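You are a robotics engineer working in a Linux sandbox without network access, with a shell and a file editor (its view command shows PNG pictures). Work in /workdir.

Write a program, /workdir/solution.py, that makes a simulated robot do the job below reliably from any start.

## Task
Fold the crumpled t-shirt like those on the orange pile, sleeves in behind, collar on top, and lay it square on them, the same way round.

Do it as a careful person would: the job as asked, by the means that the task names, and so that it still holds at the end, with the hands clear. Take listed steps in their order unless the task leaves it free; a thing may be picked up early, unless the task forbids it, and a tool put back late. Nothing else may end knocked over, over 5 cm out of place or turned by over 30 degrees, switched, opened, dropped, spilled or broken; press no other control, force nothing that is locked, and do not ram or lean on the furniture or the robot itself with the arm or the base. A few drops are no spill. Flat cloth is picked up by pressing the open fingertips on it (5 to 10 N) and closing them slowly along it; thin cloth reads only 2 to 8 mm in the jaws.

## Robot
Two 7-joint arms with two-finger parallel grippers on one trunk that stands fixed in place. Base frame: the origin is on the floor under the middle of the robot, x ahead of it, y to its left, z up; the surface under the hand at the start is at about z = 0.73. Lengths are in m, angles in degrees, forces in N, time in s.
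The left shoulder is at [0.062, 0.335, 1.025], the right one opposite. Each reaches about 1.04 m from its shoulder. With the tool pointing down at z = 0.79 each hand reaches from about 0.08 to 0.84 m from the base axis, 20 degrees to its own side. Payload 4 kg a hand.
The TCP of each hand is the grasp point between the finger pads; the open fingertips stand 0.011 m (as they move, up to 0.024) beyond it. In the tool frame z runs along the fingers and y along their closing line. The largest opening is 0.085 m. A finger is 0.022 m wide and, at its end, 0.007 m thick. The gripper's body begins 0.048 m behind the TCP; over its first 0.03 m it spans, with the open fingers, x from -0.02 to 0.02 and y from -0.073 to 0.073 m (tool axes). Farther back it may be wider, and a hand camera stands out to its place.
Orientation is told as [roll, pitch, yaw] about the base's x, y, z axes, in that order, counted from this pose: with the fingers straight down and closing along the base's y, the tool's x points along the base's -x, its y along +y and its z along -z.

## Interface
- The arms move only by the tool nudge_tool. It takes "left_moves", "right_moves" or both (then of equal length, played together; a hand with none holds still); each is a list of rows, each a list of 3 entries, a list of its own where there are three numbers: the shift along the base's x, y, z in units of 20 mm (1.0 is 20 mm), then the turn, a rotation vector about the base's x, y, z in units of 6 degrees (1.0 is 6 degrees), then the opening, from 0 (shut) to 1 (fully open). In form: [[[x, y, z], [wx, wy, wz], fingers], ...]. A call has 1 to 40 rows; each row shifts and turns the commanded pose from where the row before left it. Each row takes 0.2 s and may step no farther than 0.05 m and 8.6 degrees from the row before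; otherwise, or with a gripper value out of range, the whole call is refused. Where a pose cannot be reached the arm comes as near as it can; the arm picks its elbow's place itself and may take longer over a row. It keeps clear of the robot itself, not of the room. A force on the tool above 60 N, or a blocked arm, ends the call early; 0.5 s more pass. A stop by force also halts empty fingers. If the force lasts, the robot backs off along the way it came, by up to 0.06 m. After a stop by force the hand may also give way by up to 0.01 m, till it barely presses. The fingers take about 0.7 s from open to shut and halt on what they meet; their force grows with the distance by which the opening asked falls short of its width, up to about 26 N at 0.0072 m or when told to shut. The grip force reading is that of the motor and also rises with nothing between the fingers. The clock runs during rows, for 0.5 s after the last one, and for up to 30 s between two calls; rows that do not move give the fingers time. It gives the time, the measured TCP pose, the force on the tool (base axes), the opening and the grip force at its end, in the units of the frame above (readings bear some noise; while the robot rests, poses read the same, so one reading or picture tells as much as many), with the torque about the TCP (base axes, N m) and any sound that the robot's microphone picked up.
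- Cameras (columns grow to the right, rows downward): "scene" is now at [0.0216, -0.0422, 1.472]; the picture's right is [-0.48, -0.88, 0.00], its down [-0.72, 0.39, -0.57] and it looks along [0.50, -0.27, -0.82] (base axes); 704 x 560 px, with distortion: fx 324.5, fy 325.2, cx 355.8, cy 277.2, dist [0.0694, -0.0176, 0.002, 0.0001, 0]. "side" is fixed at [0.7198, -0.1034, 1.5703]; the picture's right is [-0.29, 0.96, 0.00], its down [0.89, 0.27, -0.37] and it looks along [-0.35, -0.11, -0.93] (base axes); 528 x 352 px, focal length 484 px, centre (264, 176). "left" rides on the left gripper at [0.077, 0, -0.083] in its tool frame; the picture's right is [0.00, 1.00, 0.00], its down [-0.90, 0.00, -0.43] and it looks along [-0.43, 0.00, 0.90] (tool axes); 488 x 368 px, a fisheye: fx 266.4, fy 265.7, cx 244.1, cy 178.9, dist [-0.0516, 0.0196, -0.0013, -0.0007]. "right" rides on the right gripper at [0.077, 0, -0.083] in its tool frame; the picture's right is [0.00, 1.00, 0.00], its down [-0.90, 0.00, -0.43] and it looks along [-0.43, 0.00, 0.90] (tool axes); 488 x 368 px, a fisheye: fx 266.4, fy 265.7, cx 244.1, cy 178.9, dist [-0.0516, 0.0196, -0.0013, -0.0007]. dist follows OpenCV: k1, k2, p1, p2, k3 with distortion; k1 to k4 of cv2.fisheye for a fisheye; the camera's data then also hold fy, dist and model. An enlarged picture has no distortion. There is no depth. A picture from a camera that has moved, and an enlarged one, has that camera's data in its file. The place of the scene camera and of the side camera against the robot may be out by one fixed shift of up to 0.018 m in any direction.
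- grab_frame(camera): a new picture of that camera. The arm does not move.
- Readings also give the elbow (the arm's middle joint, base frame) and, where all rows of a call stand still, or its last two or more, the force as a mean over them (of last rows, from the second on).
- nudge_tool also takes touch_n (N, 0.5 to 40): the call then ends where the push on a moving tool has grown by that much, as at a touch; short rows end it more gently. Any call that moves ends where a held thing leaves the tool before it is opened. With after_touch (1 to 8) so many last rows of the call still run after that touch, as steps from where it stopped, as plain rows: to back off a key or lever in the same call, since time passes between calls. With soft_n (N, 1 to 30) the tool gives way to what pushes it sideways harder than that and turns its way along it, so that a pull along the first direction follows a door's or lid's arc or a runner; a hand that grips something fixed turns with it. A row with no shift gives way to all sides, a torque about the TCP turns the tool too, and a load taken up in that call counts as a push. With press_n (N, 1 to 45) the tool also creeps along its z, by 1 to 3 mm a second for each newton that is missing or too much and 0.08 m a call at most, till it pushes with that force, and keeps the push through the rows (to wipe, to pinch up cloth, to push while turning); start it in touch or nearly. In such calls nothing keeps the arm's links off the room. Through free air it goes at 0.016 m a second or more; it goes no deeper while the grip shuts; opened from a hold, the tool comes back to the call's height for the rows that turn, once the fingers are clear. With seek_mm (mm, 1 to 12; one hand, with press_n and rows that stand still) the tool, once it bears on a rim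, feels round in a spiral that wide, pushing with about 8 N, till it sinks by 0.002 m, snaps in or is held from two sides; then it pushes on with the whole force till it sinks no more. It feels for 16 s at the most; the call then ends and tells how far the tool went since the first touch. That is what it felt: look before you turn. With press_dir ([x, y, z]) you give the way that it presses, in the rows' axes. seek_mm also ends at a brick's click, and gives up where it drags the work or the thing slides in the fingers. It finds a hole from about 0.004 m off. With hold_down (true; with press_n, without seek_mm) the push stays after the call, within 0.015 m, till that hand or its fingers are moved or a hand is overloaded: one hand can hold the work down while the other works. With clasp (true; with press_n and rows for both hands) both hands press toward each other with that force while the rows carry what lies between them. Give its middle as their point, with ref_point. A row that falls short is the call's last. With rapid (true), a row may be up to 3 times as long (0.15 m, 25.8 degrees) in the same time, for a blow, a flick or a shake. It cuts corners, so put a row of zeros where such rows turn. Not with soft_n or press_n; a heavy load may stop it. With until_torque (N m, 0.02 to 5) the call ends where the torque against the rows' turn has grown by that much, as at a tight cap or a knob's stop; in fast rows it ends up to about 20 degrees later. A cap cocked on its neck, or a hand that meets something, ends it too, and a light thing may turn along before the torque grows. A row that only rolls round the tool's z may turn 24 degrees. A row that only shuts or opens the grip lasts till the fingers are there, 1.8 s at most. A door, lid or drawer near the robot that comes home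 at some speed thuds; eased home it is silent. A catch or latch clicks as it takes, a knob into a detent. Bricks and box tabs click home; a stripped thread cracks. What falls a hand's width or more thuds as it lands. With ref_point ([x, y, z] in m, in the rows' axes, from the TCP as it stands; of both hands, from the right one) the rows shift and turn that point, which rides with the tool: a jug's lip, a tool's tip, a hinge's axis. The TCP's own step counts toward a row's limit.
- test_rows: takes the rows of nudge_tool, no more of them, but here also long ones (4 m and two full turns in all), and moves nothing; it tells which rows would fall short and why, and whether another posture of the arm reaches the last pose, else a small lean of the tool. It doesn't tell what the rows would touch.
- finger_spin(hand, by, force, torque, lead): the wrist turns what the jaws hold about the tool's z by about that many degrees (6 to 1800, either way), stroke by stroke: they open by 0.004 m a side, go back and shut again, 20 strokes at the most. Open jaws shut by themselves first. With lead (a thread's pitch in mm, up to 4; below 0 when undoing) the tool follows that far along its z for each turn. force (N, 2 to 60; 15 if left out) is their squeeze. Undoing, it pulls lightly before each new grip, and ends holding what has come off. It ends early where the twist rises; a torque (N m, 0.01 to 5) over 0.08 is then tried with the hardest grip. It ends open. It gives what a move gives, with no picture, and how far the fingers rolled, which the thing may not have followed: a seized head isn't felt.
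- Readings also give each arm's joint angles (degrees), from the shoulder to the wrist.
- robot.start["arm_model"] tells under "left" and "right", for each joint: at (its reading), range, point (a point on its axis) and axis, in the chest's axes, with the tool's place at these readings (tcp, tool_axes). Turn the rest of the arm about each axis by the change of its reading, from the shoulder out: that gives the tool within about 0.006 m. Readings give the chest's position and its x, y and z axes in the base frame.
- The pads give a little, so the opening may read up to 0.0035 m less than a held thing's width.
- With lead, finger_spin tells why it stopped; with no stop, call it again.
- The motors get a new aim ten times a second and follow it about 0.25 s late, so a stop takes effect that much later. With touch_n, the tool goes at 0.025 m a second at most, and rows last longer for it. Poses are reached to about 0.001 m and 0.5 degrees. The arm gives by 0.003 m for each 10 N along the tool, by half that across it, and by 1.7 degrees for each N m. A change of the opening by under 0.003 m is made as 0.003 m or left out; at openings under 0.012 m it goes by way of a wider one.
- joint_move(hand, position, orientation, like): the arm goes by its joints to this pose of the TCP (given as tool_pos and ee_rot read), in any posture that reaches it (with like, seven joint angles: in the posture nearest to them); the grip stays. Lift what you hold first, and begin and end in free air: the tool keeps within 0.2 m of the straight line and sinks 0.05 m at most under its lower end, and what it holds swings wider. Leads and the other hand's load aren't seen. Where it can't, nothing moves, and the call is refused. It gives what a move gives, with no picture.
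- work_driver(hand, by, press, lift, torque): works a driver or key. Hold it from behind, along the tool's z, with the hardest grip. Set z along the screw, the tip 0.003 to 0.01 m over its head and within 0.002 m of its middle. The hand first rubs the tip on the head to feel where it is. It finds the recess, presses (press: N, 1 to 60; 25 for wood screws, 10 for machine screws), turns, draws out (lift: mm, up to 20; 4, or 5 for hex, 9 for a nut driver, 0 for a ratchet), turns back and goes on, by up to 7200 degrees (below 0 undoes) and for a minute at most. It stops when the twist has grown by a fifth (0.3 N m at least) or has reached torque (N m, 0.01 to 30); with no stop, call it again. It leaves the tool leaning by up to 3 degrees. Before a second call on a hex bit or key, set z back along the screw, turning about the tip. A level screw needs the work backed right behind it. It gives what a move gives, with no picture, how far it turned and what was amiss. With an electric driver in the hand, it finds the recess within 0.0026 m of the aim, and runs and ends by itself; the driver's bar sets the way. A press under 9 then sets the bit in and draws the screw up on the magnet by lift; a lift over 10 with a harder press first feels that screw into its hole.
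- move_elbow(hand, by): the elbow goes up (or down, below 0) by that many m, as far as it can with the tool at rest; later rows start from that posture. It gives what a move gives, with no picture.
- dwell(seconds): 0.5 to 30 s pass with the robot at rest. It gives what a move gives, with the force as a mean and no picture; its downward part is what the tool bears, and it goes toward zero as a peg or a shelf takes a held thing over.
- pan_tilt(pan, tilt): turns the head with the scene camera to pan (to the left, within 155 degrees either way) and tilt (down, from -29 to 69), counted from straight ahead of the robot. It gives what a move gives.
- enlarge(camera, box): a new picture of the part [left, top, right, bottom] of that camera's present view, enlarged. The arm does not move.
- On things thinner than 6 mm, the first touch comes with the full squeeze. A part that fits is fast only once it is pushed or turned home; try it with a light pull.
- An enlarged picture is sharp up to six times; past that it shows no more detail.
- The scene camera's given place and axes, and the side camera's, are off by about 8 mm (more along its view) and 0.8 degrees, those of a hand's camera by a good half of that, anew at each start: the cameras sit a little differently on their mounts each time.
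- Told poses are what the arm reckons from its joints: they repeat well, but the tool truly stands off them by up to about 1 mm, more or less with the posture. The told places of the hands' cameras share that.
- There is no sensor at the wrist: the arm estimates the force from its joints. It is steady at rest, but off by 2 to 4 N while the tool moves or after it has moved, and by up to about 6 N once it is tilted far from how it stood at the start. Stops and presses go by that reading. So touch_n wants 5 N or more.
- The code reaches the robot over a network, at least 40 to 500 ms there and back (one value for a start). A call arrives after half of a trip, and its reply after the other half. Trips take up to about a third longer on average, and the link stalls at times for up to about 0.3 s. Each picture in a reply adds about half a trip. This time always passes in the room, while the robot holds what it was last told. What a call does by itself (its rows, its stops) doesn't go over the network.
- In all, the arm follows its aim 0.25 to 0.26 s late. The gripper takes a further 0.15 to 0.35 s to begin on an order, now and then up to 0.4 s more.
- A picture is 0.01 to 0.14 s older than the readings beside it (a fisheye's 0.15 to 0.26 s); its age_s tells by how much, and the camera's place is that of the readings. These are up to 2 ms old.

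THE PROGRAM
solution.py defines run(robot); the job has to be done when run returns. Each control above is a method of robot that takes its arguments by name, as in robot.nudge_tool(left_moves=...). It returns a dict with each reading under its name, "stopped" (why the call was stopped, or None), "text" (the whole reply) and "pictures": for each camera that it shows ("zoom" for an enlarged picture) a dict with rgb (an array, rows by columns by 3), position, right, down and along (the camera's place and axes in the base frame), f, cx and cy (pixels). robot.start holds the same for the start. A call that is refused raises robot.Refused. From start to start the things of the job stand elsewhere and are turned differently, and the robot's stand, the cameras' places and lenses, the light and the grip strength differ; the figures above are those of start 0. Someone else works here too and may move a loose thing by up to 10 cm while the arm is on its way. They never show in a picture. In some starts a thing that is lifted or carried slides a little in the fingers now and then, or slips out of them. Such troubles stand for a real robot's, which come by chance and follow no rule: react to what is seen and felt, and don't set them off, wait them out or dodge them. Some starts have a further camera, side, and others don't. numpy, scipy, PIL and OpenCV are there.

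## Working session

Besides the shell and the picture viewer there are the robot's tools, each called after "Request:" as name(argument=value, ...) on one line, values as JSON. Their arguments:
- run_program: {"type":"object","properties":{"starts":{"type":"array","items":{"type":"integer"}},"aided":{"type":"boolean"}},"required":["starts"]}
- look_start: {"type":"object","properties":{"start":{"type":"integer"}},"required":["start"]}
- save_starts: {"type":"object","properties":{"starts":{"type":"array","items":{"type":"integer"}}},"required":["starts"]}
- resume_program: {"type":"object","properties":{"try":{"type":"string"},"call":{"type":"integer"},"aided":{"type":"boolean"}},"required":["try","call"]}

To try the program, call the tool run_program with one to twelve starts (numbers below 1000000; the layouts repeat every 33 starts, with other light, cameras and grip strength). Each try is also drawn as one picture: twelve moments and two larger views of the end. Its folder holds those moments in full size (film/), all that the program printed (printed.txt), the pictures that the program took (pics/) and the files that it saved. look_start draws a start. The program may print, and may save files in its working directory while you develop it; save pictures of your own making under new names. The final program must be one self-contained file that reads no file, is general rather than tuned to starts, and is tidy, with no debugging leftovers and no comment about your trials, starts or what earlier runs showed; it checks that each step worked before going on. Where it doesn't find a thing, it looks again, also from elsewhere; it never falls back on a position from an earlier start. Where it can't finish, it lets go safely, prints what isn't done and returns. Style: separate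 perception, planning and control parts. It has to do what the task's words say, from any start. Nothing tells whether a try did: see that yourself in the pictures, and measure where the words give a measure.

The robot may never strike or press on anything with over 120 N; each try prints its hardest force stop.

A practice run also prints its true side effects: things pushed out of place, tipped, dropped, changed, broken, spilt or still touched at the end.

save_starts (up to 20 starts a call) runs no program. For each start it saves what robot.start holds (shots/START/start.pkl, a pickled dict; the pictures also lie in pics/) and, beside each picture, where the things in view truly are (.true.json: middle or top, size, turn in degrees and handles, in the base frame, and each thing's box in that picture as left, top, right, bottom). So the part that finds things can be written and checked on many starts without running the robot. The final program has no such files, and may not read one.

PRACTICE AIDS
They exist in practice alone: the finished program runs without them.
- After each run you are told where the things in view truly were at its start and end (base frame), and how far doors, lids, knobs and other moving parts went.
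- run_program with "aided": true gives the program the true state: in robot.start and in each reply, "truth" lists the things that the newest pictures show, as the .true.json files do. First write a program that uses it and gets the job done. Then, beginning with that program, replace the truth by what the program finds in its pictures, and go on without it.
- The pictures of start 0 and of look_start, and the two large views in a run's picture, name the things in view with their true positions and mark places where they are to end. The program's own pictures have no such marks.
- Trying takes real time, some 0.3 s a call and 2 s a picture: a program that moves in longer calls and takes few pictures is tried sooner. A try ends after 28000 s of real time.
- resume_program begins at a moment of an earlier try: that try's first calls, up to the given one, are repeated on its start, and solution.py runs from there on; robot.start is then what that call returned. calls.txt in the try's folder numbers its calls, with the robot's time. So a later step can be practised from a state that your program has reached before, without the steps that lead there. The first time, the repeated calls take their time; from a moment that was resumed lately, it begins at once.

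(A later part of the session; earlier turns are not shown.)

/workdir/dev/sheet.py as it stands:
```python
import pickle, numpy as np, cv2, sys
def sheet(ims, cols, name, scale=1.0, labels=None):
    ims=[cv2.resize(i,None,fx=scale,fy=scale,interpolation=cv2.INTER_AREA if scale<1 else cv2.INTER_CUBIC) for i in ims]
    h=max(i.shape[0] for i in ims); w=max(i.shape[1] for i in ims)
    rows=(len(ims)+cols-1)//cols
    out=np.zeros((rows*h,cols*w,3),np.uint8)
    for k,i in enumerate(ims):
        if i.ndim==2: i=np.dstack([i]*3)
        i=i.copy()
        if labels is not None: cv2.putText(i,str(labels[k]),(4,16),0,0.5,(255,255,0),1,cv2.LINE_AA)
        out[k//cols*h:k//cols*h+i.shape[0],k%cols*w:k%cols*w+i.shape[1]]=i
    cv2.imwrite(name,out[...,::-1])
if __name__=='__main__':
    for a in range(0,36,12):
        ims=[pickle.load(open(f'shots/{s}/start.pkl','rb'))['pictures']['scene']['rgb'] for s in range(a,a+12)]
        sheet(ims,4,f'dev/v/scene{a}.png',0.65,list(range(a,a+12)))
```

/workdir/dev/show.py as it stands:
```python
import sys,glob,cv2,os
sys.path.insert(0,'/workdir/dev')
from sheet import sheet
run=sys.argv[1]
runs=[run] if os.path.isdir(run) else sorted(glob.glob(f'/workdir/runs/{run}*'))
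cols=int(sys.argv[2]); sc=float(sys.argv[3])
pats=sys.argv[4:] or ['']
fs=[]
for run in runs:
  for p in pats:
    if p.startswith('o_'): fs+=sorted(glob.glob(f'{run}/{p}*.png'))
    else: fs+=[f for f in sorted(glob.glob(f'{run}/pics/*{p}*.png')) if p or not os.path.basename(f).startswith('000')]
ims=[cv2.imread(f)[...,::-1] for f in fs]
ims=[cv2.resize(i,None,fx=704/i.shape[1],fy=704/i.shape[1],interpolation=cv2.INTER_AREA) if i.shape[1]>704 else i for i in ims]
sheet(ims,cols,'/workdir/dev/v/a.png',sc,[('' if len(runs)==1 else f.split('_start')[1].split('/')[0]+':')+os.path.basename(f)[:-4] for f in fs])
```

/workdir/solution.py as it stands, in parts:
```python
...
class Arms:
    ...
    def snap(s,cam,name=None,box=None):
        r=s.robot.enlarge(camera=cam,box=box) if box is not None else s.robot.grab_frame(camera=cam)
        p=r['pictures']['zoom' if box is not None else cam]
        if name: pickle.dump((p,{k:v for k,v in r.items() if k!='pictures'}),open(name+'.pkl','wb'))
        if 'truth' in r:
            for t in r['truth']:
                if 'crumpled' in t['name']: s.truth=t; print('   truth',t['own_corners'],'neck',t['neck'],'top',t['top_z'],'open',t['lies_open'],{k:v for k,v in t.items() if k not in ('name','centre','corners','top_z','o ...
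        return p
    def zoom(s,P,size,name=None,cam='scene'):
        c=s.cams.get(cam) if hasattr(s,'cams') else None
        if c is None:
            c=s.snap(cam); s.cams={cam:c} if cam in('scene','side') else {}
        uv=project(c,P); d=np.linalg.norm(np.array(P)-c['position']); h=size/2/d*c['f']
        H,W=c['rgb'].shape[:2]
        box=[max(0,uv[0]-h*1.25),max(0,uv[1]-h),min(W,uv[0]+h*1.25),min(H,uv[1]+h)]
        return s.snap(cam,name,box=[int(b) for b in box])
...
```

```bash
cd /workdir && mkdir -p dev/src && cat > dev/src/a_head.py <<'E'
from dataclasses import dataclass, replace

import cv2
import numpy as np
from scipy import ndimage
from scipy.spatial.transform import Rotation

HANDS = ("left", "right")
SHOULDER = {"left": np.array([0.062, 0.335, 1.025]), "right": np.array([0.062, -0.335, 1.025])}
TABLE_Z = 0.73          # nominal; the fingertips feel the true height at every pinch
TIP = 0.024             # the shut fingertips stand this far beyond the TCP
WRIST = 0.31            # from the TCP back to the wrist's centre
WRIST_REACH = 0.705     # from the shoulder to the wrist, with the elbow still bent
JAW = 0.085             # largest opening
CAMERA_IN_TOOL = np.array([0.077, 0.0, -0.083])


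def unit(degrees):
    return np.array([np.cos(np.radians(degrees)), np.sin(np.radians(degrees))])


def heading(vector):
    return float(np.degrees(np.arctan2(vector[1], vector[0])))


def wrap(degrees, period=360.0):
    return (degrees + period / 2) % period - period / 2


def length(vector):
    return float(np.linalg.norm(vector))


def at_height(xy, z):
    return np.array([xy[0], xy[1], z])


@dataclass(frozen=True)
class Frame:
    """Plane coordinates: u runs along `angle`, v to the left of it."""
    origin: np.ndarray
    angle: float

    @property
    def axes(self):
        return np.array([unit(self.angle), unit(self.angle + 90)])

    def world(self, uv):
        return self.origin + np.asarray(uv, float) @ self.axes

    def local(self, xy):
        return (np.asarray(xy, float) - self.origin) @ self.axes.T
E
cat > dev/src/b_view.py <<'E'


# ---------------------------------------------------------------- perception: pictures

class View:
    """A picture with its camera. `mount` corrects the camera's place, in its own axes."""

    def __init__(self, picture, mount=(0.0, 0.0, 0.0)):
        self.picture = picture
        self.rgb = np.ascontiguousarray(picture["rgb"], np.uint8)
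        self.axes = np.array([picture["right"], picture["down"], picture["along"]], float)
        self.position = np.asarray(picture["position"], float) + np.asarray(mount) @ self.axes

    def project(self, points):
        """Pixels at which points of the base frame are seen."""
        x, y, z = np.moveaxis((np.asarray(points, float) - self.position) @ self.axes.T, -1, 0)
        lens = self.picture
        if lens.get("model") == "fisheye":
            radius = np.maximum(np.hypot(x, y), 1e-9)
            theta = np.arctan2(radius, z)
            scale = theta * np.polyval([*lens["dist"][::-1], 1.0], theta ** 2) / radius
            a, b = x * scale, y * scale
        else:
            a, b = (np.clip(c / np.maximum(z, 1e-3), -1.8, 1.8) for c in (x, y))
            if lens.get("dist") is not None:
                k1, k2, p1, p2, k3 = lens["dist"]
                r2 = a * a + b * b
                scale = np.polyval([k3, k2, k1, 1.0], r2)
                a, b = (a * scale + 2 * p1 * a * b + p2 * (r2 + 2 * a * a),
                        b * scale + 2 * p2 * a * b + p1 * (r2 + 2 * b * b))
        return np.stack([a * lens["f"] + lens["cx"], b * lens.get("fy", lens["f"]) + lens["cy"]], -1)

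    def box_round(self, points):
        """The part of the picture that holds these points, for `enlarge`."""
        pixels = self.project(points)
        size = np.array(self.rgb.shape[1::-1])
        low, high = np.clip(pixels.min(0), 0, size - 16), np.clip(pixels.max(0), 16, size)
        return [int(low[0]), int(low[1]), int(high[0]), int(high[1])]

    def shifted(self, xy, z_from, z_to):
        """Where a point that seems to lie at xy on one level lies if it is on another."""
        scale = (self.position[2] - z_to) / (self.position[2] - z_from)
        return self.position[:2] + (np.asarray(xy) - self.position[:2]) * scale


class Plan:
    """A view redrawn to scale as a level plane seen from above, x upward and y to the left."""

    def __init__(self, view, centre, reach, z, cell=0.001):
        self.view, self.z, self.cell = view, z, cell
        self.corner = np.asarray(centre[:2], float) + reach
        count = int(round(2 * reach / cell))
        xy = self.world(np.stack(np.mgrid[:count, :count], -1))
        pixels = view.project(np.dstack([xy, np.full((count, count), z)])).astype(np.float32) - 0.5
        self.rgb = cv2.remap(view.rgb, pixels[..., 0], pixels[..., 1], cv2.INTER_LINEAR)
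        self.seen = self.rgb.any(-1)
        logs = np.log(cv2.GaussianBlur(self.rgb.astype(np.float32), (0, 0), 0.8) + 4)
        self.red = logs[..., 0] - logs[..., 1]
        self.yellow = logs[..., 1] - logs[..., 2]
        self.light = logs[..., 0]

    def world(self, cells):
        return self.corner - np.asarray(cells) * self.cell

    def cells(self, xy):
        return (self.corner - np.asarray(xy)) / self.cell

    def sample(self, layer, xy):
        rows_columns = np.moveaxis(self.cells(xy), -1, 0)
        return ndimage.map_coordinates(np.asarray(layer, np.float32), rows_columns, order=1)

    def disc(self, radius):
        size = 2 * int(round(radius / self.cell)) + 1
        return cv2.getStructuringElement(cv2.MORPH_ELLIPSE, (size, size))

    def opened(self, mask, radius):
        return cv2.morphologyEx(mask.astype(np.uint8), cv2.MORPH_OPEN, self.disc(radius)) > 0

    def closed(self, mask, radius):
        return cv2.morphologyEx(mask.astype(np.uint8), cv2.MORPH_CLOSE, self.disc(radius)) > 0

    def patches(self, mask, least_area):
        labels, count = ndimage.label(mask)
        areas = np.bincount(labels.ravel(), minlength=count + 1) * self.cell ** 2
        return [Patch(self, labels == k) for k in range(1, count + 1) if areas[k] >= least_area]


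class Patch:
    """A connected region of a plan."""

    def __init__(self, plan, mask):
        self.plan, self.mask = plan, mask
        self.points = plan.world(np.argwhere(mask))
        self.centre = self.points.mean(0)
        self.area = len(self.points) * plan.cell ** 2

    def holds(self, xy):
        return self.plan.sample(self.mask, np.atleast_2d(xy)) > 0.5

    def outline(self, spacing=0.002):
        """The border, counterclockwise and evenly spaced."""
        contours, _ = cv2.findContours(self.mask.astype(np.uint8), cv2.RETR_EXTERNAL, cv2.CHAIN_APPROX_NONE)
        ring = self.plan.world(max(contours, key=len)[:, 0, ::-1])
        ring = ndimage.gaussian_filter1d(ring, 1.5, axis=0, mode="wrap")
        ahead = np.roll(ring, -1, 0)
        if np.sum(ring[:, 0] * ahead[:, 1] - ring[:, 1] * ahead[:, 0]) < 0:
            ring = ring[::-1]
        ring = np.vstack([ring, ring[:1]])
        run = np.r_[0, np.cumsum(np.linalg.norm(np.diff(ring, axis=0), axis=1))]
        stations = np.arange(0, run[-1], spacing)
        return np.stack([np.interp(stations, run, ring[:, k]) for k in (0, 1)], -1)


def garments(plan):
    """The orange garments in a plan, with their print filled in."""
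    warm = (plan.red + plan.yellow > 0.55) & (plan.red < 1.2 * plan.yellow + 0.3)
    orange = warm & (plan.red > 0.38)
    found = plan.patches(ndimage.binary_fill_holes(plan.opened(warm, 0.002)), 0.005)
    return [patch for patch in found if orange[patch.mask].mean() > 0.35]
E
cat > dev/src/e_control.py <<'E'


# ---------------------------------------------------------------- control

@dataclass(frozen=True)
class Pose:
    """A hand's goal. `lean` points where the fingers point, and its length is their angle to the plumb line."""
    position: np.ndarray
    yaw: float
    lean: np.ndarray
    opening: float

    @property
    def rotation(self):
        swing = Rotation.from_rotvec([self.lean[1], -self.lean[0], 0.0], degrees=True)
        return swing * Rotation.from_euler("z", self.yaw, degrees=True)

    @property
    def fingers(self):
        return self.rotation.apply([0.0, 0.0, -1.0])

    @property
    def tip(self):
        return self.position + TIP * self.fingers

    def toward(self, other, share):
        return Pose(self.position + (other.position - self.position) * share,
                    self.yaw + (other.yaw - self.yaw) * share,
                    self.lean + (other.lean - self.lean) * share, other.opening)

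    def moved(self, shift):
        return replace(self, position=self.position + shift)


def easy_yaw(hand, xy):
    """The yaw that puts the last joint in the middle of its range."""
    return 180 + heading(np.asarray(xy[:2]) - SHOULDER[hand][:2])


def tip_pose(hand, tip, yaw, opening, lean=(0.0, 0.0), give=None):
    """The pose with the fingertips at `tip`, leaning further along `give` where the wrist is out of reach."""
    tip = np.asarray(tip, float)
    outward = tip[:2] - SHOULDER[hand][:2]
    give = outward / length(outward) if give is None else give * np.sign(give @ outward)
    for extra in range(0, 41, 2):
        pose = Pose(tip, yaw, np.asarray(lean, float) + extra * give, opening)
        pose = pose.moved(-TIP * pose.fingers)
        if length(pose.position - WRIST * pose.fingers - SHOULDER[hand]) < WRIST_REACH:
            break
    return pose


class Arms:
    """Moves the two hands and keeps their latest readings."""

    def __init__(self, robot):
        self.robot = robot
        self.reading = robot.start
        self.opening = {hand: self.gap(hand) / JAW if self.gap(hand) > 0.012 else 0.0 for hand in HANDS}

    def gap(self, hand):
        return min(float(self.reading[f"{hand}_finger_gap"]), JAW)

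    def force(self, hand):
        return np.array(self.reading[f"{hand}_wrist_force"], float)

    def pose(self, hand):
        position = np.array(self.reading[f"{hand}_tool_pos"], float)
        rotation = Rotation.from_euler("xyz", self.reading[f"{hand}_ee_rot"], degrees=True)
        fingers = rotation.apply([0.0, 0.0, -1.0])
        lean = np.degrees(np.arccos(np.clip(-fingers[2], -1, 1))) * unit(heading(fingers))
        swing = Pose(position, 0.0, lean, 0.0).rotation
        yaw, middle = (swing.inv() * rotation).as_euler("zyx", degrees=True)[0], easy_yaw(hand, position)
        return Pose(position, middle + wrap(yaw - middle), lean, self.opening[hand])

    def play(self, tracks, **options):
        """Runs through the poses, a row each. False if the robot stopped on the way."""
        rows = {}
        for hand, track in tracks.items():
            rows[hand] = [[((b.position - a.position) / 0.02).tolist(),
                           ((b.rotation * a.rotation.inv()).as_rotvec(degrees=True) / 6).tolist(),
                           float(b.opening)] for a, b in zip([self.pose(hand)] + track, track)]
        for first in range(0, max(map(len, rows.values())), 40):
            moves = {f"{hand}_moves": rows[hand][first:first + 40] for hand in rows}
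            self.reading = self.robot.nudge_tool(**moves, **options)
            for hand in rows:
                self.opening[hand] = moves[f"{hand}_moves"][-1][2]
            if self.reading["stopped"]:
                return False
        return True

    def follow(self, ways, step=0.045, **options):
        """Moves the hands together through their waypoints. True if they got to the last ones."""
        steps = np.broadcast_to(step, len(next(iter(ways.values()))))
        tracks = {hand: [self.pose(hand)] for hand in ways}
        for k, stride in enumerate(steps):
            legs = {hand: (tracks[hand][-1], ways[hand][k]) for hand in ways}
            count = max(max(length(b.position - a.position) / stride,
                            np.hypot(b.yaw - a.yaw, length(b.lean - a.lean)) / 7.8) for a, b in legs.values())
            count = max(1, int(np.ceil(count)))
            for hand, (a, b) in legs.items():
                tracks[hand] += [a.toward(b, (i + 1) / count) for i in range(count)]
        finished = self.play({hand: track[1:] for hand, track in tracks.items()}, **options)
        return finished and all(length(self.pose(hand).position - way[-1].position) < 0.015
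                                for hand, way in ways.items())

    def holding(self, hand):
        return self.opening[hand] == 0 and self.gap(hand) > 0.0012
E
cat > dev/dbg.py <<'E'


import pickle, time
T0=[time.time()]
def grid(plan,marks=()):
    im=plan.rgb.copy(); H,W=im.shape[:2]
    for k in range(-30,30):
        v=k*0.05; r,c=np.round(plan.cells([v,v])).astype(int)
        if 0<=r<H: cv2.putText(im,f'{v:.2f}',(2,r+4),0,0.4,(255,255,0),1); im[r,40::10]=(255,255,255)
        if 0<=c<W: cv2.putText(im,f'{v:.2f}',(c-16,12),0,0.4,(255,255,0),1); im[16::10,c]=(255,255,255)
    for m in marks:
        r,c=plan.cells(m[:2]); cv2.circle(im,(int(c),int(r)),3,(0,255,0),-1)
    return im
NS=[0]
def save(plan,name='',marks=()):
    NS[0]+=1; n=f'o_{NS[0]:02d}{name}'
    cv2.imwrite(n+'.png',grid(plan,marks)[...,::-1])
    pickle.dump(dict(picture=plan.view.picture,position=plan.view.position,centre=plan.world(np.array(plan.rgb.shape[:2])/2),reach=plan.rgb.shape[0]*plan.cell/2,z=plan.z,cell=plan.cell),open(n+'.pkl','wb'))
def show(A,tag,hands=HANDS):
    r=A.reading
    print(f"[{tag}] t={r['time_s']} real={time.time()-T0[0]:.0f} {r['stopped'] or ''}",*[f"| {h[0]} {np.round(A.pose(h).tip,3).tolist()} F{r[h+'_wrist_force']} gap {r[h+'_finger_gap']} {r[h+'_finger_force']}" for h in hands])
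def truth(r):
    for t in r.get('truth',[]):
        if 'crumpled' in t['name']: print('   truth',t['own_corners'],t['neck'],'top',t['top_z'],'open',t['lies_open']); return t
E
cat > dev/x1.py <<'E'
Z=np.zeros(2)
def camera_pose(xy,height,yaw=180):
    p=Pose(np.zeros(3),yaw,-11*unit(yaw),1.0)
    return p.moved(at_height(xy,TABLE_Z+height)-p.rotation.apply(CAMERA_IN_TOOL*[-1,1,-1]))
def up(A,h,z): p=A.pose(h); return replace(p,position=at_height(p.position,max(z,p.position[2])))
def look(A,c,name='',z=TABLE_Z+0.004,reach=0.26,height=0.45,yaw=180):
    A.follow({'left':[up(A,'left',0.85),tip_pose('left',[0.34,0.27,0.9],150,0.4)],'right':[up(A,'right',0.85),camera_pose(c,height,yaw)]})
    r=A.robot.grab_frame(camera='right'); truth(r)
    plan=Plan(View(r['pictures']['right'],MOUNT),c,reach,z); save(plan,name)
    g=garments(plan); return min(g,key=lambda p:length(p.centre-c))
MOUNT=np.zeros(3)
def pinch(A,spots,opening=0.42,z=TABLE_Z,press=6):
    P={h:(lambda dz,h=h,s=s:tip_pose(h,at_height(s[0],z+dz),s[1],opening,lean=s[2] if len(s)>2 else Z,give=unit(s[1]))) for h,s in spots.items()}
    A.follow({h:[P[h](0.09),P[h](0.025),P[h](0.005)] for h in spots},step=[0.045,0.045,0.012])
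    A.play({h:[replace(A.pose(h),opening=g).moved([0.0001*(k%2),0,0]) for k,g in enumerate([opening]*2+[opening*0.72,opening*0.45,0,0,0,0],1)] for h in spots},press_n=press)
    show(A,'pinched',list(spots))
def carry(A,ways,step=0.025,leans=None,yaws=None):
    A.follow({h:[tip_pose(h,p,A.pose(h).yaw if yaws is None else yaws[h][k],0,lean=A.pose(h).lean if leans is None else leans[h][k]) for k,p in enumerate(w)] for h,w in ways.items()},step=step); show(A,'carried',list(ways))
def release(A,hands,back=Z,opening=0.3):
    A.play({h:[replace(A.pose(h),opening=opening).moved([0,0,d]) for d in (0.0002,0.0004,0.0006,0.0008)]+[replace(A.pose(h),opening=opening).moved(at_height(back*f,d)) for f,d in ((0.5,0.015),(1,0.035),(1,0.07))] for h in hands})
def arc(p,q,h,z0=0.734,z1=0.738,n=6):
    p=np.array(p[:2]);q=np.array(q[:2])
    return [[*(p+(q-p)*(1-np.cos(t))/2), z0+(z1-z0)*t/np.pi+h*np.sin(t)] for t in np.linspace(0,np.pi,n+1)[1:]]
E
cat > dev/e1.py <<'E'
def run(robot):
    global MOUNT
    A=Arms(robot); c=np.array([0.56,0.05])
    a=look(A,c,'a',yaw=290); print(A.reading['right_joint angles'],A.reading['right_elbow']); show(A,'a')
    b=look(A,c,'b',yaw=110); print(A.reading['right_joint angles'],A.reading['right_elbow']); show(A,'b')
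    d=(a.centre-b.centre)/2; MOUNT=b.plan.view.axes@at_height(d,0); print('mount',MOUNT,a.area,b.area)
    F=Frame(np.array([0.737,0.085]),11)
    pinch(A,{'left':(F.world([-0.08,0.112]),191)})
    carry(A,{'left':arc(F.world([-0.08,0.112]),F.world([-0.08,0.035]),0.03)})
    release(A,['left'])
    s=look(A,c,'c'); show(A,'c')
E
cat > dev/mk.sh <<'E'
cd /workdir; cat dev/src/*.py dev/dbg.py "$@" > solution.py; python3 -m py_compile solution.py; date
E
sh dev/mk.sh dev/x1.py dev/e1.py
```

```text
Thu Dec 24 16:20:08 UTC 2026
```

Request:
resume_program(try="011_start0", call=95, aided=true)

```text
start 0: the program ran to its end; ended at 224 s after 10 calls; force stops 0; side effects: none; picture: runs/012_start0/film.png
truly, at the start (base frame, m): crumpled t-shirt middle [0.604, -0.153, 0.75], its own corners (two of the hem, then the upper outer ends) [[0.652, -0.257, 0.732], [0.564, -0.174, 0.731], [0.611, -0.087, 0.731], [0.682, -0.17, 0.737]], the middle of its top edge [0.62, -0.197, 0.742], 27% lying open; folded orange t-shirt middle [0.61, -0.436, 0.78], turned -90.0 degrees; folded orange t-shirt middle [0.615, -0.432, 0.76], turned -89.0 degrees; red peg middle [0.52, 0.287, 0.774], turned -90.0 degrees; red peg middle [0.56, 0.287, 0.774], turned -90.0 degrees; folded orange t-shirt middle [0.608, -0.44, 0.74], turned -91.0 degrees; red peg middle [0.6, 0.287, 0.774], turned -90.0 degrees; red peg middle [0.64, 0.287, 0.774], turned -90.0 degrees; red peg middle [0.68, 0.287, 0.774], turned -90.0 degrees; red peg middle [0.72, 0.287, 0.774], turned -90.0 degrees
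truly, at the end (base frame, m): crumpled t-shirt middle [0.577, 0.064, 0.737], its own corners (two of the hem, then the upper outer ends) [[0.406, -0.039, 0.746], [0.423, 0.062, 0.744], [0.645, 0.079, 0.735], [0.623, 0.06, 0.758]], the middle of its top edge [0.734, 0.085, 0.732], 59% lying open; red peg middle [0.64, 0.287, 0.774], turned -90.0 degrees; red peg middle [0.68, 0.287, 0.774], turned -90.0 degrees; red peg middle [0.6, 0.287, 0.774], turned -90.0 degrees; red peg middle [0.72, 0.287, 0.774], turned -90.0 degrees; red peg middle [0.56, 0.287, 0.774], turned -90.0 degrees; red peg middle [0.52, 0.287, 0.774], turned -90.0 degrees
   truth [[0.402, -0.039, 0.745], [0.417, 0.073, 0.751], [0.634, 0.142, 0.746], [0.629, 0.08, 0.76]] [0.733, 0.079, 0.732] top 0.764 open 0.67
[29.5, 44.3, 11.4, 34.6, -19.4, 100.7, 84.7] [0.319, -0.1901, 1.3249]
[a] t=198.6 real=148  | l [0.341, 0.269, 0.9] F[-0.5, 0.2, 0.8] gap 0.0346 0.1 | r [0.579, -0.002, 1.061] F[0.0, 0.5, 0.5] gap 0.0851 0.0
   truth [[0.402, -0.039, 0.745], [0.417, 0.073, 0.751], [0.634, 0.142, 0.746], [0.629, 0.08, 0.76]] [0.733, 0.079, 0.732] top 0.764 open 0.67
[40.4, 57.4, 10.0, 5.6, -6.3, 117.8, -42.7] [0.3342, -0.1042, 1.251]
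[b] t=203.5 real=224  | l [0.341, 0.27, 0.9] F[-0.4, 0.3, 0.6] gap 0.0346 0.1 | r [0.554, 0.063, 1.06] F[0.0, 0.6, 1.0] gap 0.0851 0.0
mount [-0.00026525 -0.00159345 -0.00072608] 0.064609 0.064547
[pinched] t=214.8 real=268  | l [0.64, 0.179, 0.734] F[0.5, 0.0, 6.1] gap 0.0072 3.5
[carried] t=219.3 real=291  | l [0.65, 0.106, 0.736] F[-0.2, 0.8, 3.8] gap 0.0042 25.7
   truth [[0.406, -0.039, 0.746], [0.423, 0.062, 0.744], [0.645, 0.079, 0.735], [0.623, 0.06, 0.758]] [0.734, 0.085, 0.732] top 0.761 open 0.59
[c] t=223.8 real=305  | l [0.65, 0.106, 0.801] F[-0.5, -0.4, 0.7] gap 0.0258 0.0 | r [0.554, 0.063, 1.06] F[-0.2, 0.5, 1.2] gap 0.0851 0.1
```

```bash
cd /workdir; python3 dev/show.py 012 3 1 o_; cat runs/012*/calls.txt | tail -1
```

```text
105 224.0 s grab_frame
```

View /workdir/dev/v/a.png

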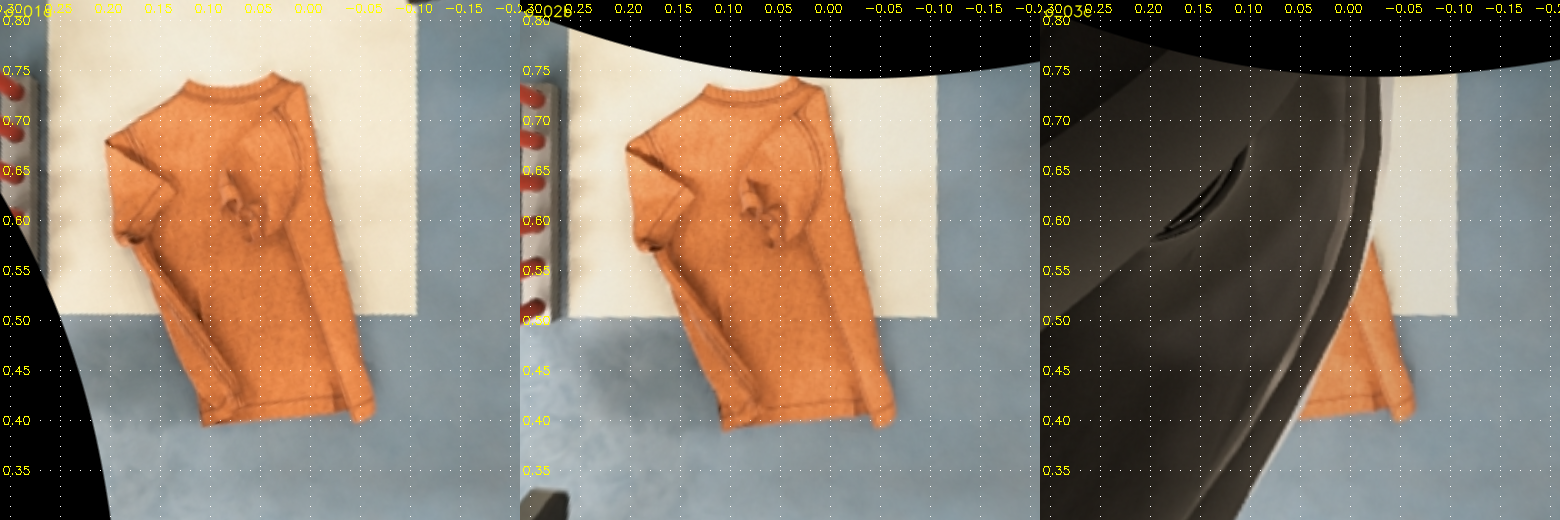

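```bash
cd /workdir && tail -9 runs/012_start0/calls.txt | tr '\n' ';' && python3 - <<'E'
s=open('dev/src/e_control.py').read()
s=s.replace('''        if length(pose.position - WRIST * pose.fingers - SHOULDER[hand]) < WRIST_REACH:
            break
    return pose
''','''        if within_reach(hand, pose):
            break
    return pose


def camera_pose(place, target, yaw):
    """The pose from which a hand's camera at `place` sees `target` in the part of its picture free of fingers."""
    ray = np.asarray(target, float) - place
    slant = np.degrees(np.arctan2(length(ray[:2]), -ray[2])) * unit(heading(ray))
    pose = Pose(np.zeros(3), yaw, slant - 11 * unit(yaw), 1.0)
    return pose.moved(place - pose.rotation.apply(CAMERA_IN_TOOL * [-1, 1, -1]))
''')
s=s.replace('''def tip_pose(''','''def within_reach(hand, pose):
    """Whether the arm gets there with its elbow up and bent, and the wrist short of its stop."""
    line = pose.position - WRIST * pose.fingers - SHOULDER[hand]
    span = length(line)
    if span > WRIST_REACH:
        return False
    dip = np.arccos(np.clip((FOREARM ** 2 + span ** 2 - UPPER_ARM ** 2) / (2 * FOREARM * span), -1, 1))
    rise = np.arcsin(line[2] / span) - dip
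    forearm = np.r_[np.cos(rise) * unit(heading(line)), np.sin(rise)]
    return forearm @ pose.fingers > np.cos(np.radians(106))


def tip_pose(''')
s+='''
    def swing_to(self, hand, pose):
        """Goes to a pose in free air by the joints, ending with the elbow up and the wrist untwisted."""
        azimuth, sign = easy_yaw(hand, pose.position) - 180, 1 if hand == "right" else -1
        joints = [sign * azimuth, 25, 0, 90, 0, 65, sign * (pose.yaw - azimuth - 180)]
        try:
            self.reading = self.robot.joint_move(hand=hand, position=pose.position.tolist(), like=joints,
                                                 orientation=pose.rotation.as_euler("xyz", degrees=True).tolist())
        except self.robot.Refused:
            return False
        return not self.reading["stopped"]
'''
open('dev/src/e_control.py','w').write(s)
s=open('dev/src/a_head.py').read()
s=s.replace("WRIST = 0.31 ","UPPER_ARM, FOREARM = 0.421, 0.314\nWRIST = 0.31 ")
open('dev/src/a_head.py','w').write(s)
s=open('dev/src/b_view.py').read()
s=s.replace('''`mount` corrects the camera's place, in its own axes."""

    def __init__(self, picture, mount=(0.0, 0.0, 0.0)):''','''`mount` is a shift and a turn that correct its pose, in its own axes."""

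    def __init__(self, picture, mount=(0.0,) * 6):''')
s=s.replace('''        self.axes = np.array([picture["right"], picture["down"], picture["along"]], float)
        self.position = np.asarray(picture["position"], float) + np.asarray(mount) @ self.axes
''','''        told = np.array([picture["right"], picture["down"], picture["along"]], float)
        self.axes = Rotation.from_rotvec(mount[3:]).as_matrix() @ told
        self.position = np.asarray(picture["position"], float) + np.asarray(mount[:3]) @ told
''')
s+='''

def sun_on(garment):
    """The middle of the yellow disc of the print, if it shows."""
    plan = garment.plan
    yellow = garment.mask & (plan.red < 0.5 * np.median(plan.red[garment.mask])) & (plan.yellow > 0.3)
    discs = plan.patches(plan.opened(yellow, 0.006), 0.0005)
    return max(discs, key=lambda disc: disc.area).centre if discs else None


def locate_and_calibrate(sightings, guess):
    """From (picture, pixel) pairs of one point: that point, the camera's mount and the worst misfit in pixels."""
    spread = np.array([0.003] * 3 + [np.radians(0.3)] * 3)

    def misfit(x):
        seen = [View(picture, x[3:] * spread).project(x[:3]) - pixel for picture, pixel in sightings]
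        return np.r_[np.ravel(seen) / 0.4, x[3:]]

    fit = least_squares(misfit, np.r_[guess, np.zeros(6)], x_scale=[0.003] * 3 + [1] * 6)
    return fit.x[:3], fit.x[3:] * spread, 0.4 * np.abs(fit.fun[:-6]).max()
'''
open('dev/src/b_view.py','w').write(s)
s=open('dev/src/a_head.py').read()
s=s.replace("from scipy.spatial.t","from scipy.optimize import least_squares\nfrom scipy.spatial.t")
open('dev/src/a_head.py','w').write(s)
s=open('dev/x1.py').read()
i=s.index('def camera_pose'); j=s.index('def up(')
s=s[:i]+s[j:]
s=s.replace("camera_pose(c,height,yaw)","camera_pose(at_height(c-[0.04,0.03],TABLE_Z+height),at_height(c,TABLE_Z),yaw)").replace("MOUNT=np.zeros(3)","MOUNT=np.zeros(6)")
open('dev/x1.py','w').write(s)
E
cat > dev/e1.py <<'E'
def run(robot):
    global MOUNT
    A=Arms(robot); T0[0]=time.time(); print('wall',time.time()%10000)
    th=robot.start['truth']; pile=max([t['centre'] for t in th if 'folded' in t['name']],key=lambda c:c[2]); sh=truth(robot.start)
    p=np.array([pile[0],pile[1],0.79])
    print(A.swing_to('left',tip_pose('left',[0.34,0.25,0.95],160,1)),A.reading['left_joint angles']); show(A,'l')
    print(A.swing_to('right',tip_pose('right',[0.38,-0.30,0.97],185,1)),A.reading['right_joint angles']); show(A,'r')
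    r=robot.pan_tilt(pan=0,tilt=52); r=robot.grab_frame(camera='scene'); save(Plan(View(r['pictures']['scene']),[0.6,0],0.7,TABLE_Z,0.002),'scene')
    S=[]
    for off,yaw in (([-0.16,0.18],270),([-0.16,0.08],100),([0,0],180)):
        q=camera_pose(p+[*off,0.30],p,yaw)
        ok=A.follow({'right':[q]}); print(ok,within_reach('right',q),A.reading['right_joint angles'],A.reading['time_s'])
        pic=robot.grab_frame(camera='right')['pictures']['right']
        plan=Plan(View(pic),p,0.15,0.79); save(plan,'pile')
        g=min(garments(plan),key=lambda g:length(g.centre-p[:2])); s=sun_on(g)
        S.append((pic,plan.view.project(at_height(s,0.79))))
    pt,MOUNT,err=locate_and_calibrate(S,p); print('sun',(pt-p).round(4),MOUNT.round(4),err)
    c=np.array(sh['centre'][:2])
    look(A,c,'heap',height=0.36,reach=0.2)
    v=View(robot.grab_frame(camera='right')['pictures']['right'],MOUNT)
    pic=robot.enlarge(camera='right',box=v.box_round([at_height(c+[a,b],0.74) for a in(-.13,.13) for b in (-.13,.13)]))['pictures']['zoom']
    save(Plan(View(pic,MOUNT),c,0.15,0.733,0.0005),'zoom',[sh['own_corners'][0]])
    oc=np.array(sh['own_corners']); an=heading(oc[2]-oc[0])-104
    F=Frame(oc[0,:2],an)
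    pinch(A,{'right':(F.world([-0.010,0.014]),180+an)})
    y0=p[1]+0.40
    a=A.pose('right').tip
    carry(A,{'right':[a+[0,0,0.12],[a[0]-0.03,a[1]+0.08,0.98],[a[0]-0.12,a[1]+0.12,0.90],[a[0]-0.19,a[1]+0.12,0.78],[a[0]-0.23,a[1]+0.12,0.735]]},step=0.04)
    release(A,['right'])
    look(A,np.array([a[0]-0.1,a[1]+0.1]),'after',height=0.40); show(A,'end'); print('wall',time.time()%10000)
E
sh dev/mk.sh dev/x1.py dev/e1.py
```

```text
97 198.8 s grab_frame;98 203.5 s nudge_tool;99 203.7 s grab_frame;100 207.1 s nudge_tool;101 214.8 s nudge_tool;102 219.3 s nudge_tool;103 222.8 s nudge_tool;104 223.8 s nudge_tool;105 224.0 s grab_frame;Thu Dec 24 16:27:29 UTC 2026
```

Request:
run_program(starts=[26,24,32,7], aided=true)

```text
start 26: the program ran to its end; ended at 58 s after 20 calls; force stops 0; side effects: none; picture: runs/013_start26/film.png
truly, at the start (base frame, m): crumpled t-shirt middle [0.704, -0.288, 0.75], its own corners (two of the hem, then the upper outer ends) [[0.786, -0.369, 0.732], [0.674, -0.322, 0.731], [0.688, -0.224, 0.731], [0.783, -0.277, 0.737]], the middle of its top edge [0.735, -0.324, 0.742], 26% lying open; folded orange t-shirt middle [0.71, -0.536, 0.78], turned -90.0 degrees; folded orange t-shirt middle [0.716, -0.531, 0.76], turned -89.0 degrees; folded orange t-shirt middle [0.708, -0.54, 0.74], turned -91.0 degrees; red peg middle [0.62, 0.187, 0.774], turned -90.0 degrees; red peg middle [0.66, 0.187, 0.774], turned -90.0 degrees; red peg middle [0.7, 0.187, 0.774], turned -90.0 degrees
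truly, at the end (base frame, m): crumpled t-shirt middle [0.673, -0.266, 0.748], its own corners (two of the hem, then the upper outer ends) [[0.546, -0.251, 0.763], [0.704, -0.343, 0.778], [0.686, -0.224, 0.731], [0.78, -0.201, 0.731]], the middle of its top edge [0.735, -0.327, 0.754], 32% lying open; red peg middle [0.62, 0.187, 0.774], turned -90.0 degrees; red peg middle [0.66, 0.187, 0.774], turned -90.0 degrees; folded orange t-shirt middle [0.71, -0.536, 0.78], turned -90.0 degrees; folded orange t-shirt middle [0.716, -0.531, 0.76], turned -89.0 degrees; red peg middle [0.7, 0.187, 0.774], turned -90.0 degrees; folded orange t-shirt middle [0.708, -0.54, 0.74], turned -91.0 degrees; red peg middle [0.74, 0.187, 0.774], turned -90.0 degrees
wall 9685.544509649277
   truth [[0.786, -0.369, 0.732], [0.674, -0.322, 0.731], [0.688, -0.224, 0.731], [0.783, -0.277, 0.737]] [0.735, -0.324, 0.742] top 0.791 open 0.26
True [-2.2, 3.8, -19.0, 117.2, 1.4, 59.4, 2.7]
[l] t=7.5 real=3  | l [0.34, 0.25, 0.95] F[1.2, -1.2, -0.9] gap 0.0851 0.0 | r [0.49, -0.571, 0.98] F[-0.2, 0.3, -0.3] gap 0.0851 0.0
True [-6.5, 5.9, -12.5, 110.7, 1.2, 63.5, -1.5]
[r] t=15.3 real=7  | l [0.34, 0.25, 0.95] F[0.9, -0.8, -1.6] gap 0.0851 0.0 | r [0.38, -0.3, 0.97] F[0.7, 0.0, -0.8] gap 0.0851 0.0
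True True [-17.9, 14.9, -16.8, 99.4, 30.9, 42.7, 74.3] 20.7
True True [25.9, 18.9, 28.1, 110.6, 35.6, 27.0, -110.0] 26.4
True True [-35.7, 41.6, -31.0, 61.7, 18.5, 70.7, 8.7] 30.1
sun [-0.0242  0.0065 -0.0028] [-0.0002 -0.0023 -0.0006 -0.0016 -0.0003 -0.0001] 0.10165741490123992
   truth [[0.786, -0.369, 0.732], [0.674, -0.322, 0.731], [0.688, -0.224, 0.731], [0.783, -0.277, 0.737]] [0.735, -0.324, 0.742] top 0.791 open 0.26
[pinched] t=47.6 real=60  | r [0.775, -0.358, 0.733] F[0.4, 0.6, 6.1] gap 0.005 7.2
[carried] t=51.9 real=75  | r [0.546, -0.239, 0.734] F[1.9, 1.4, 8.3] gap 0.0043 7.5
   truth [[0.546, -0.251, 0.763], [0.704, -0.343, 0.778], [0.686, -0.224, 0.731], [0.78, -0.201, 0.731]] [0.735, -0.327, 0.754] top 0.789 open 0.32
[end] t=57.5 real=93  | l [0.34, 0.269, 0.9] F[0.7, -0.3, 0.9] gap 0.034 0.0 | r [0.592, -0.28, 1.006] F[0.3, 1.8, -0.7] gap 0.0851 0.0
wall 9778.346673965454

start 24: the program ran to its end; ended at 45 s after 20 calls; force stops 0; side effects: none; picture: runs/013_start24/film.png
truly, at the start (base frame, m): crumpled t-shirt middle [0.523, -0.087, 0.75], its own corners (two of the hem, then the upper outer ends) [[0.571, -0.191, 0.732], [0.483, -0.107, 0.731], [0.531, -0.021, 0.731], [0.601, -0.105, 0.737]], the middle of its top edge [0.539, -0.131, 0.742], 26% lying open; folded orange t-shirt middle [0.56, -0.336, 0.78], turned -90.0 degrees; folded orange t-shirt middle [0.566, -0.331, 0.76], turned -89.0 degrees; folded orange t-shirt middle [0.558, -0.34, 0.74], turned -91.0 degrees; red peg middle [0.55, 0.387, 0.774], turned -90.0 degrees; red peg middle [0.51, 0.387, 0.774], turned -90.0 degrees; red peg middle [0.59, 0.387, 0.774], turned -90.0 degrees; red peg middle [0.47, 0.387, 0.774], turned -90.0 degrees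; red peg middle [0.63, 0.387, 0.774], turned -90.0 degrees; red peg middle [0.67, 0.387, 0.774], turned -90.0 degrees
truly, at the end (base frame, m): crumpled t-shirt middle [0.523, -0.087, 0.75], its own corners (two of the hem, then the upper outer ends) [[0.571, -0.191, 0.732], [0.483, -0.107, 0.731], [0.531, -0.021, 0.731], [0.601, -0.105, 0.737]], the middle of its top edge [0.539, -0.131, 0.742], 26% lying open; red peg middle [0.47, 0.387, 0.774], turned -90.0 degrees; red peg middle [0.51, 0.387, 0.774], turned -90.0 degrees; red peg middle [0.55, 0.387, 0.774], turned -90.0 degrees; red peg middle [0.59, 0.387, 0.774], turned -90.0 degrees; red peg middle [0.63, 0.387, 0.774], turned -90.0 degrees; red peg middle [0.67, 0.387, 0.774], turned -90.0 degrees
wall 9685.303217172623
   truth [[0.571, -0.191, 0.732], [0.483, -0.107, 0.731], [0.531, -0.021, 0.731], [0.601, -0.105, 0.737]] [0.539, -0.131, 0.742] top 0.791 open 0.26
True [-4.6, 3.6, -21.2, 117.4, 1.3, 59.0, 3.1]
[l] t=7.8 real=3  | l [0.34, 0.249, 0.951] F[1.2, 0.9, -0.2] gap 0.0851 0.1 | r [0.467, -0.278, 0.994] F[-0.5, 2.2, -0.5] gap 0.0851 0.1
True [-5.0, 5.9, -11.1, 110.6, 1.1, 63.7, -1.2]
[r] t=17.1 real=7  | l [0.34, 0.249, 0.95] F[0.8, 1.4, -2.7] gap 0.0851 0.1 | r [0.38, -0.299, 0.971] F[0.7, 1.0, 1.0] gap 0.0851 0.0
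True True [10.2, 2.1, -25.5, 114.4, 36.8, 58.0, 36.1] 21.6
True True [29.8, 13.2, -18.5, 118.0, 51.5, 60.3, -159.4] 26.8
False True [-20.2, 12.9, -48.5, 112.6, 38.6, 52.1, -88.9] 29.1
sun [-0.0236  0.008  -0.0028] [ 0.0007 -0.     -0.0001  0.0002 -0.0014 -0.0004] 0.15469166607891793
   truth [[0.571, -0.191, 0.732], [0.483, -0.107, 0.731], [0.531, -0.021, 0.731], [0.601, -0.105, 0.737]] [0.539, -0.131, 0.742] top 0.791 open 0.26
[pinched] t=36.8 real=25  | r [0.489, -0.13, 0.903] F[-1.1, 0.5, 2.5] gap 0.0 16.2
[carried] t=40.6 real=27  | r [0.258, -0.01, 0.735] F[-0.4, 0.9, 0.9] gap 0.0 16.1
   truth [[0.571, -0.191, 0.732], [0.483, -0.107, 0.731], [0.531, -0.021, 0.731], [0.601, -0.105, 0.737]] [0.539, -0.131, 0.742] top 0.791 open 0.26
[end] t=45.2 real=32  | l [0.34, 0.269, 0.9] F[1.0, 1.7, 0.0] gap 0.0343 0.0 | r [0.305, -0.051, 1.005] F[-1.8, -0.3, -0.3] gap 0.0851 0.0
wall 9717.16377401352

start 32: the program ran to its end; ended at 53 s after 20 calls; force stops 0; side effects: none; picture: runs/013_start32/film.png
truly, at the start (base frame, m): crumpled t-shirt middle [0.605, -0.213, 0.75], its own corners (two of the hem, then the upper outer ends) [[0.679, -0.3, 0.732], [0.571, -0.243, 0.731], [0.595, -0.147, 0.731], [0.684, -0.208, 0.737]], the middle of its top edge [0.632, -0.25, 0.742], 26% lying open; folded orange t-shirt middle [0.56, -0.486, 0.78], turned -90.0 degrees; red peg middle [0.47, 0.237, 0.774], turned -90.0 degrees; folded orange t-shirt middle [0.566, -0.481, 0.76], turned -89.0 degrees; red peg middle [0.51, 0.237, 0.774], turned -90.0 degrees; folded orange t-shirt middle [0.558, -0.49, 0.74], turned -91.0 degrees; red peg middle [0.55, 0.237, 0.774], turned -90.0 degrees; red peg middle [0.59, 0.237, 0.774], turned -90.0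 degrees; red peg middle [0.63, 0.237, 0.774], turned -90.0 degrees
truly, at the end (base frame, m): crumpled t-shirt middle [0.567, -0.196, 0.749], its own corners (two of the hem, then the upper outer ends) [[0.429, -0.201, 0.752], [0.597, -0.245, 0.787], [0.592, -0.146, 0.731], [0.667, -0.177, 0.734]], the middle of its top edge [0.629, -0.254, 0.749], 26% lying open; red peg middle [0.47, 0.237, 0.774], turned -90.0 degrees; red peg middle [0.51, 0.237, 0.774], turned -90.0 degrees; red peg middle [0.55, 0.237, 0.774], turned -90.0 degrees; red peg middle [0.59, 0.237, 0.774], turned -90.0 degrees; red peg middle [0.63, 0.237, 0.774], turned -90.0 degrees; red peg middle [0.67, 0.237, 0.774], turned -90.0 degrees; folded orange t-shirt middle [0.56, -0.486, 0.78], turned -90.0 degrees; folded orange t-shirt middle [0.566, -0.481, 0.76], turned -89.0 degrees; folded orange t-shirt middle [0.558, -0.49, 0.74], turned -91.0 degrees
wall 9685.376128196716
   truth [[0.679, -0.3, 0.732], [0.571, -0.243, 0.731], [0.595, -0.147, 0.731], [0.684, -0.208, 0.737]] [0.632, -0.25, 0.742] top 0.791 open 0.26
True [-3.5, 3.6, -20.0, 117.5, 1.3, 59.0, 2.8]
[l] t=7.6 real=3  | l [0.34, 0.25, 0.951] F[1.1, 0.4, -1.9] gap 0.0851 0.1 | r [0.308, -0.341, 0.995] F[0.4, 1.1, 0.3] gap 0.0851 0.1
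True [-9.4, 6.2, -15.9, 110.6, 1.7, 63.5, -2.3]
[r] t=14.9 real=7  | l [0.34, 0.25, 0.951] F[0.6, 0.0, -0.4] gap 0.0851 0.0 | r [0.38, -0.3, 0.97] F[-2.6, -1.7, 0.4] gap 0.0851 0.2
True True [-10.7, -5.9, -12.7, 121.4, 25.7, 41.4, 72.1] 19.7
True True [-9.5, 2.7, -29.3, 130.6, 57.1, 40.7, -142.7] 25.0
True True [-64.6, 30.7, -64.5, 95.7, 30.1, 61.1, -6.3] 28.7
sun [-0.0241  0.0062 -0.0029] [-0.0006 -0.0042 -0.001  -0.004   0.0001 -0.0001] 0.0984982048888412
   truth [[0.679, -0.3, 0.732], [0.571, -0.243, 0.731], [0.595, -0.147, 0.731], [0.684, -0.208, 0.737]] [0.632, -0.25, 0.742] top 0.791 open 0.26
[pinched] t=42.7 real=58  | r [0.667, -0.288, 0.732] F[0.0, 0.7, 6.2] gap 0.0049 5.2
[carried] t=46.8 real=78  | r [0.437, -0.168, 0.735] F[1.8, 0.8, 6.1] gap 0.0049 4.9
   truth [[0.429, -0.201, 0.752], [0.597, -0.245, 0.787], [0.592, -0.146, 0.731], [0.667, -0.177, 0.734]] [0.629, -0.254, 0.749] top 0.795 open 0.26
[end] t=52.6 real=96  | l [0.34, 0.27, 0.9] F[0.0, 0.6, -0.1] gap 0.0338 0.1 | r [0.484, -0.209, 1.006] F[-0.3, 0.1, -1.6] gap 0.0851 0.1
wall 9781.71931052208

start 7: the program ran to its end; ended at 60 s after 20 calls; force stops 0; side effects: none; picture: runs/013_start7/film.png
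truly, at the start (base frame, m): crumpled t-shirt middle [0.587, -0.076, 0.75], its own corners (two of the hem, then the upper outer ends) [[0.683, -0.138, 0.732], [0.563, -0.114, 0.731], [0.559, -0.015, 0.731], [0.662, -0.049, 0.737]], the middle of its top edge [0.624, -0.104, 0.742], 27% lying open; folded orange t-shirt middle [0.66, -0.336, 0.78], turned -90.0 degrees; folded orange t-shirt middle [0.665, -0.332, 0.76], turned -89.0 degrees; folded orange t-shirt middle [0.658, -0.34, 0.74], turned -91.0 degrees; red peg middle [0.57, 0.387, 0.774], turned -90.0 degrees; red peg middle [0.61, 0.387, 0.774], turned -90.0 degrees; red peg middle [0.65, 0.387, 0.774], turned -90.0 degrees; red peg middle [0.69, 0.387, 0.774], turned -90.0 degrees
truly, at the end (base frame, m): crumpled t-shirt middle [0.56, -0.052, 0.748], its own corners (two of the hem, then the upper outer ends) [[0.437, -0.01, 0.765], [0.626, -0.044, 0.776], [0.555, -0.018, 0.731], [0.665, -0.026, 0.738]], the middle of its top edge [0.627, -0.105, 0.754], 30% lying open; red peg middle [0.57, 0.387, 0.774], turned -90.0 degrees; red peg middle [0.61, 0.387, 0.774], turned -90.0 degrees; red peg middle [0.65, 0.387, 0.774], turned -90.0 degrees; red peg middle [0.69, 0.387, 0.774], turned -90.0 degrees; folded orange t-shirt middle [0.66, -0.336, 0.78], turned -90.0 degrees; folded orange t-shirt middle [0.665, -0.332, 0.76], turned -89.0 degrees; red peg middle [0.73, 0.387, 0.774], turned -90.0 degrees; folded orange t-shirt middle [0.658, -0.34, 0.74], turned -91.0 degrees
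wall 9685.99624323845
   truth [[0.683, -0.138, 0.732], [0.563, -0.114, 0.731], [0.559, -0.015, 0.731], [0.662, -0.049, 0.737]] [0.624, -0.104, 0.742] top 0.791 open 0.27
True [-3.4, 3.8, -19.9, 117.3, 1.3, 59.2, 2.8]
[l] t=8.0 real=3  | l [0.34, 0.25, 0.95] F[0.4, 0.7, -1.8] gap 0.0852 0.1 | r [0.484, -0.247, 1.046] F[-0.3, -0.6, -0.2] gap 0.0852 0.1
True [-4.5, 5.9, -10.2, 110.7, 1.0, 63.6, -1.3]
[r] t=17.4 real=7  | l [0.34, 0.25, 0.95] F[0.8, 0.2, -1.8] gap 0.0852 0.1 | r [0.38, -0.3, 0.97] F[0.1, 0.4, 0.1] gap 0.0852 0.0
True True [6.0, 14.3, -25.5, 101.0, 41.1, 58.5, 40.2] 23.1
True True [35.4, 20.7, 0.7, 105.5, 47.9, 53.3, -144.4] 29.0
False True [-9.1, 24.7, -34.7, 95.3, 38.0, 55.6, -75.6] 33.0
sun [-0.0238  0.0075 -0.0029] [ 0.0018  0.0001 -0.0001 -0.0001 -0.0014 -0.0005] 0.09503759462148764
   truth [[0.683, -0.138, 0.732], [0.563, -0.114, 0.731], [0.559, -0.015, 0.731], [0.662, -0.049, 0.737]] [0.624, -0.104, 0.742] top 0.791 open 0.27
[pinched] t=48.9 real=58  | r [0.669, -0.132, 0.732] F[0.0, 0.7, 5.3] gap 0.0036 22.9
[carried] t=53.2 real=73  | r [0.439, -0.011, 0.735] F[0.2, 0.2, 6.0] gap 0.0036 22.7
   truth [[0.437, -0.01, 0.765], [0.626, -0.044, 0.776], [0.555, -0.018, 0.731], [0.665, -0.026, 0.738]] [0.627, -0.105, 0.754] top 0.788 open 0.3
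[end] t=59.3 real=88  | l [0.34, 0.27, 0.9] F[0.5, 0.3, -0.1] gap 0.0343 0.0 | r [0.486, -0.054, 1.006] F[0.7, -1.3, 1.0] gap 0.0847 0.0
wall 9774.383924245834
```

```bash
cd /workdir; ls runs | tail -4; for r in $(ls -d runs/* | tail -4); do grep -h "wall\|sun" $r/printed.txt; done
```

```text
013_start24
013_start26
013_start32
013_start7
wall 9685.303217172623
sun [-0.0236  0.008  -0.0028] [ 0.0007 -0.     -0.0001  0.0002 -0.0014 -0.0004] 0.15469166607891793
wall 9717.16377401352
wall 9685.544509649277
sun [-0.0242  0.0065 -0.0028] [-0.0002 -0.0023 -0.0006 -0.0016 -0.0003 -0.0001] 0.10165741490123992
wall 9778.346673965454
wall 9685.376128196716
sun [-0.0241  0.0062 -0.0029] [-0.0006 -0.0042 -0.001  -0.004   0.0001 -0.0001] 0.0984982048888412
wall 9781.71931052208
wall 9685.99624323845
sun [-0.0238  0.0075 -0.0029] [ 0.0018  0.0001 -0.0001 -0.0001 -0.0014 -0.0005] 0.09503759462148764
wall 9774.383924245834
```

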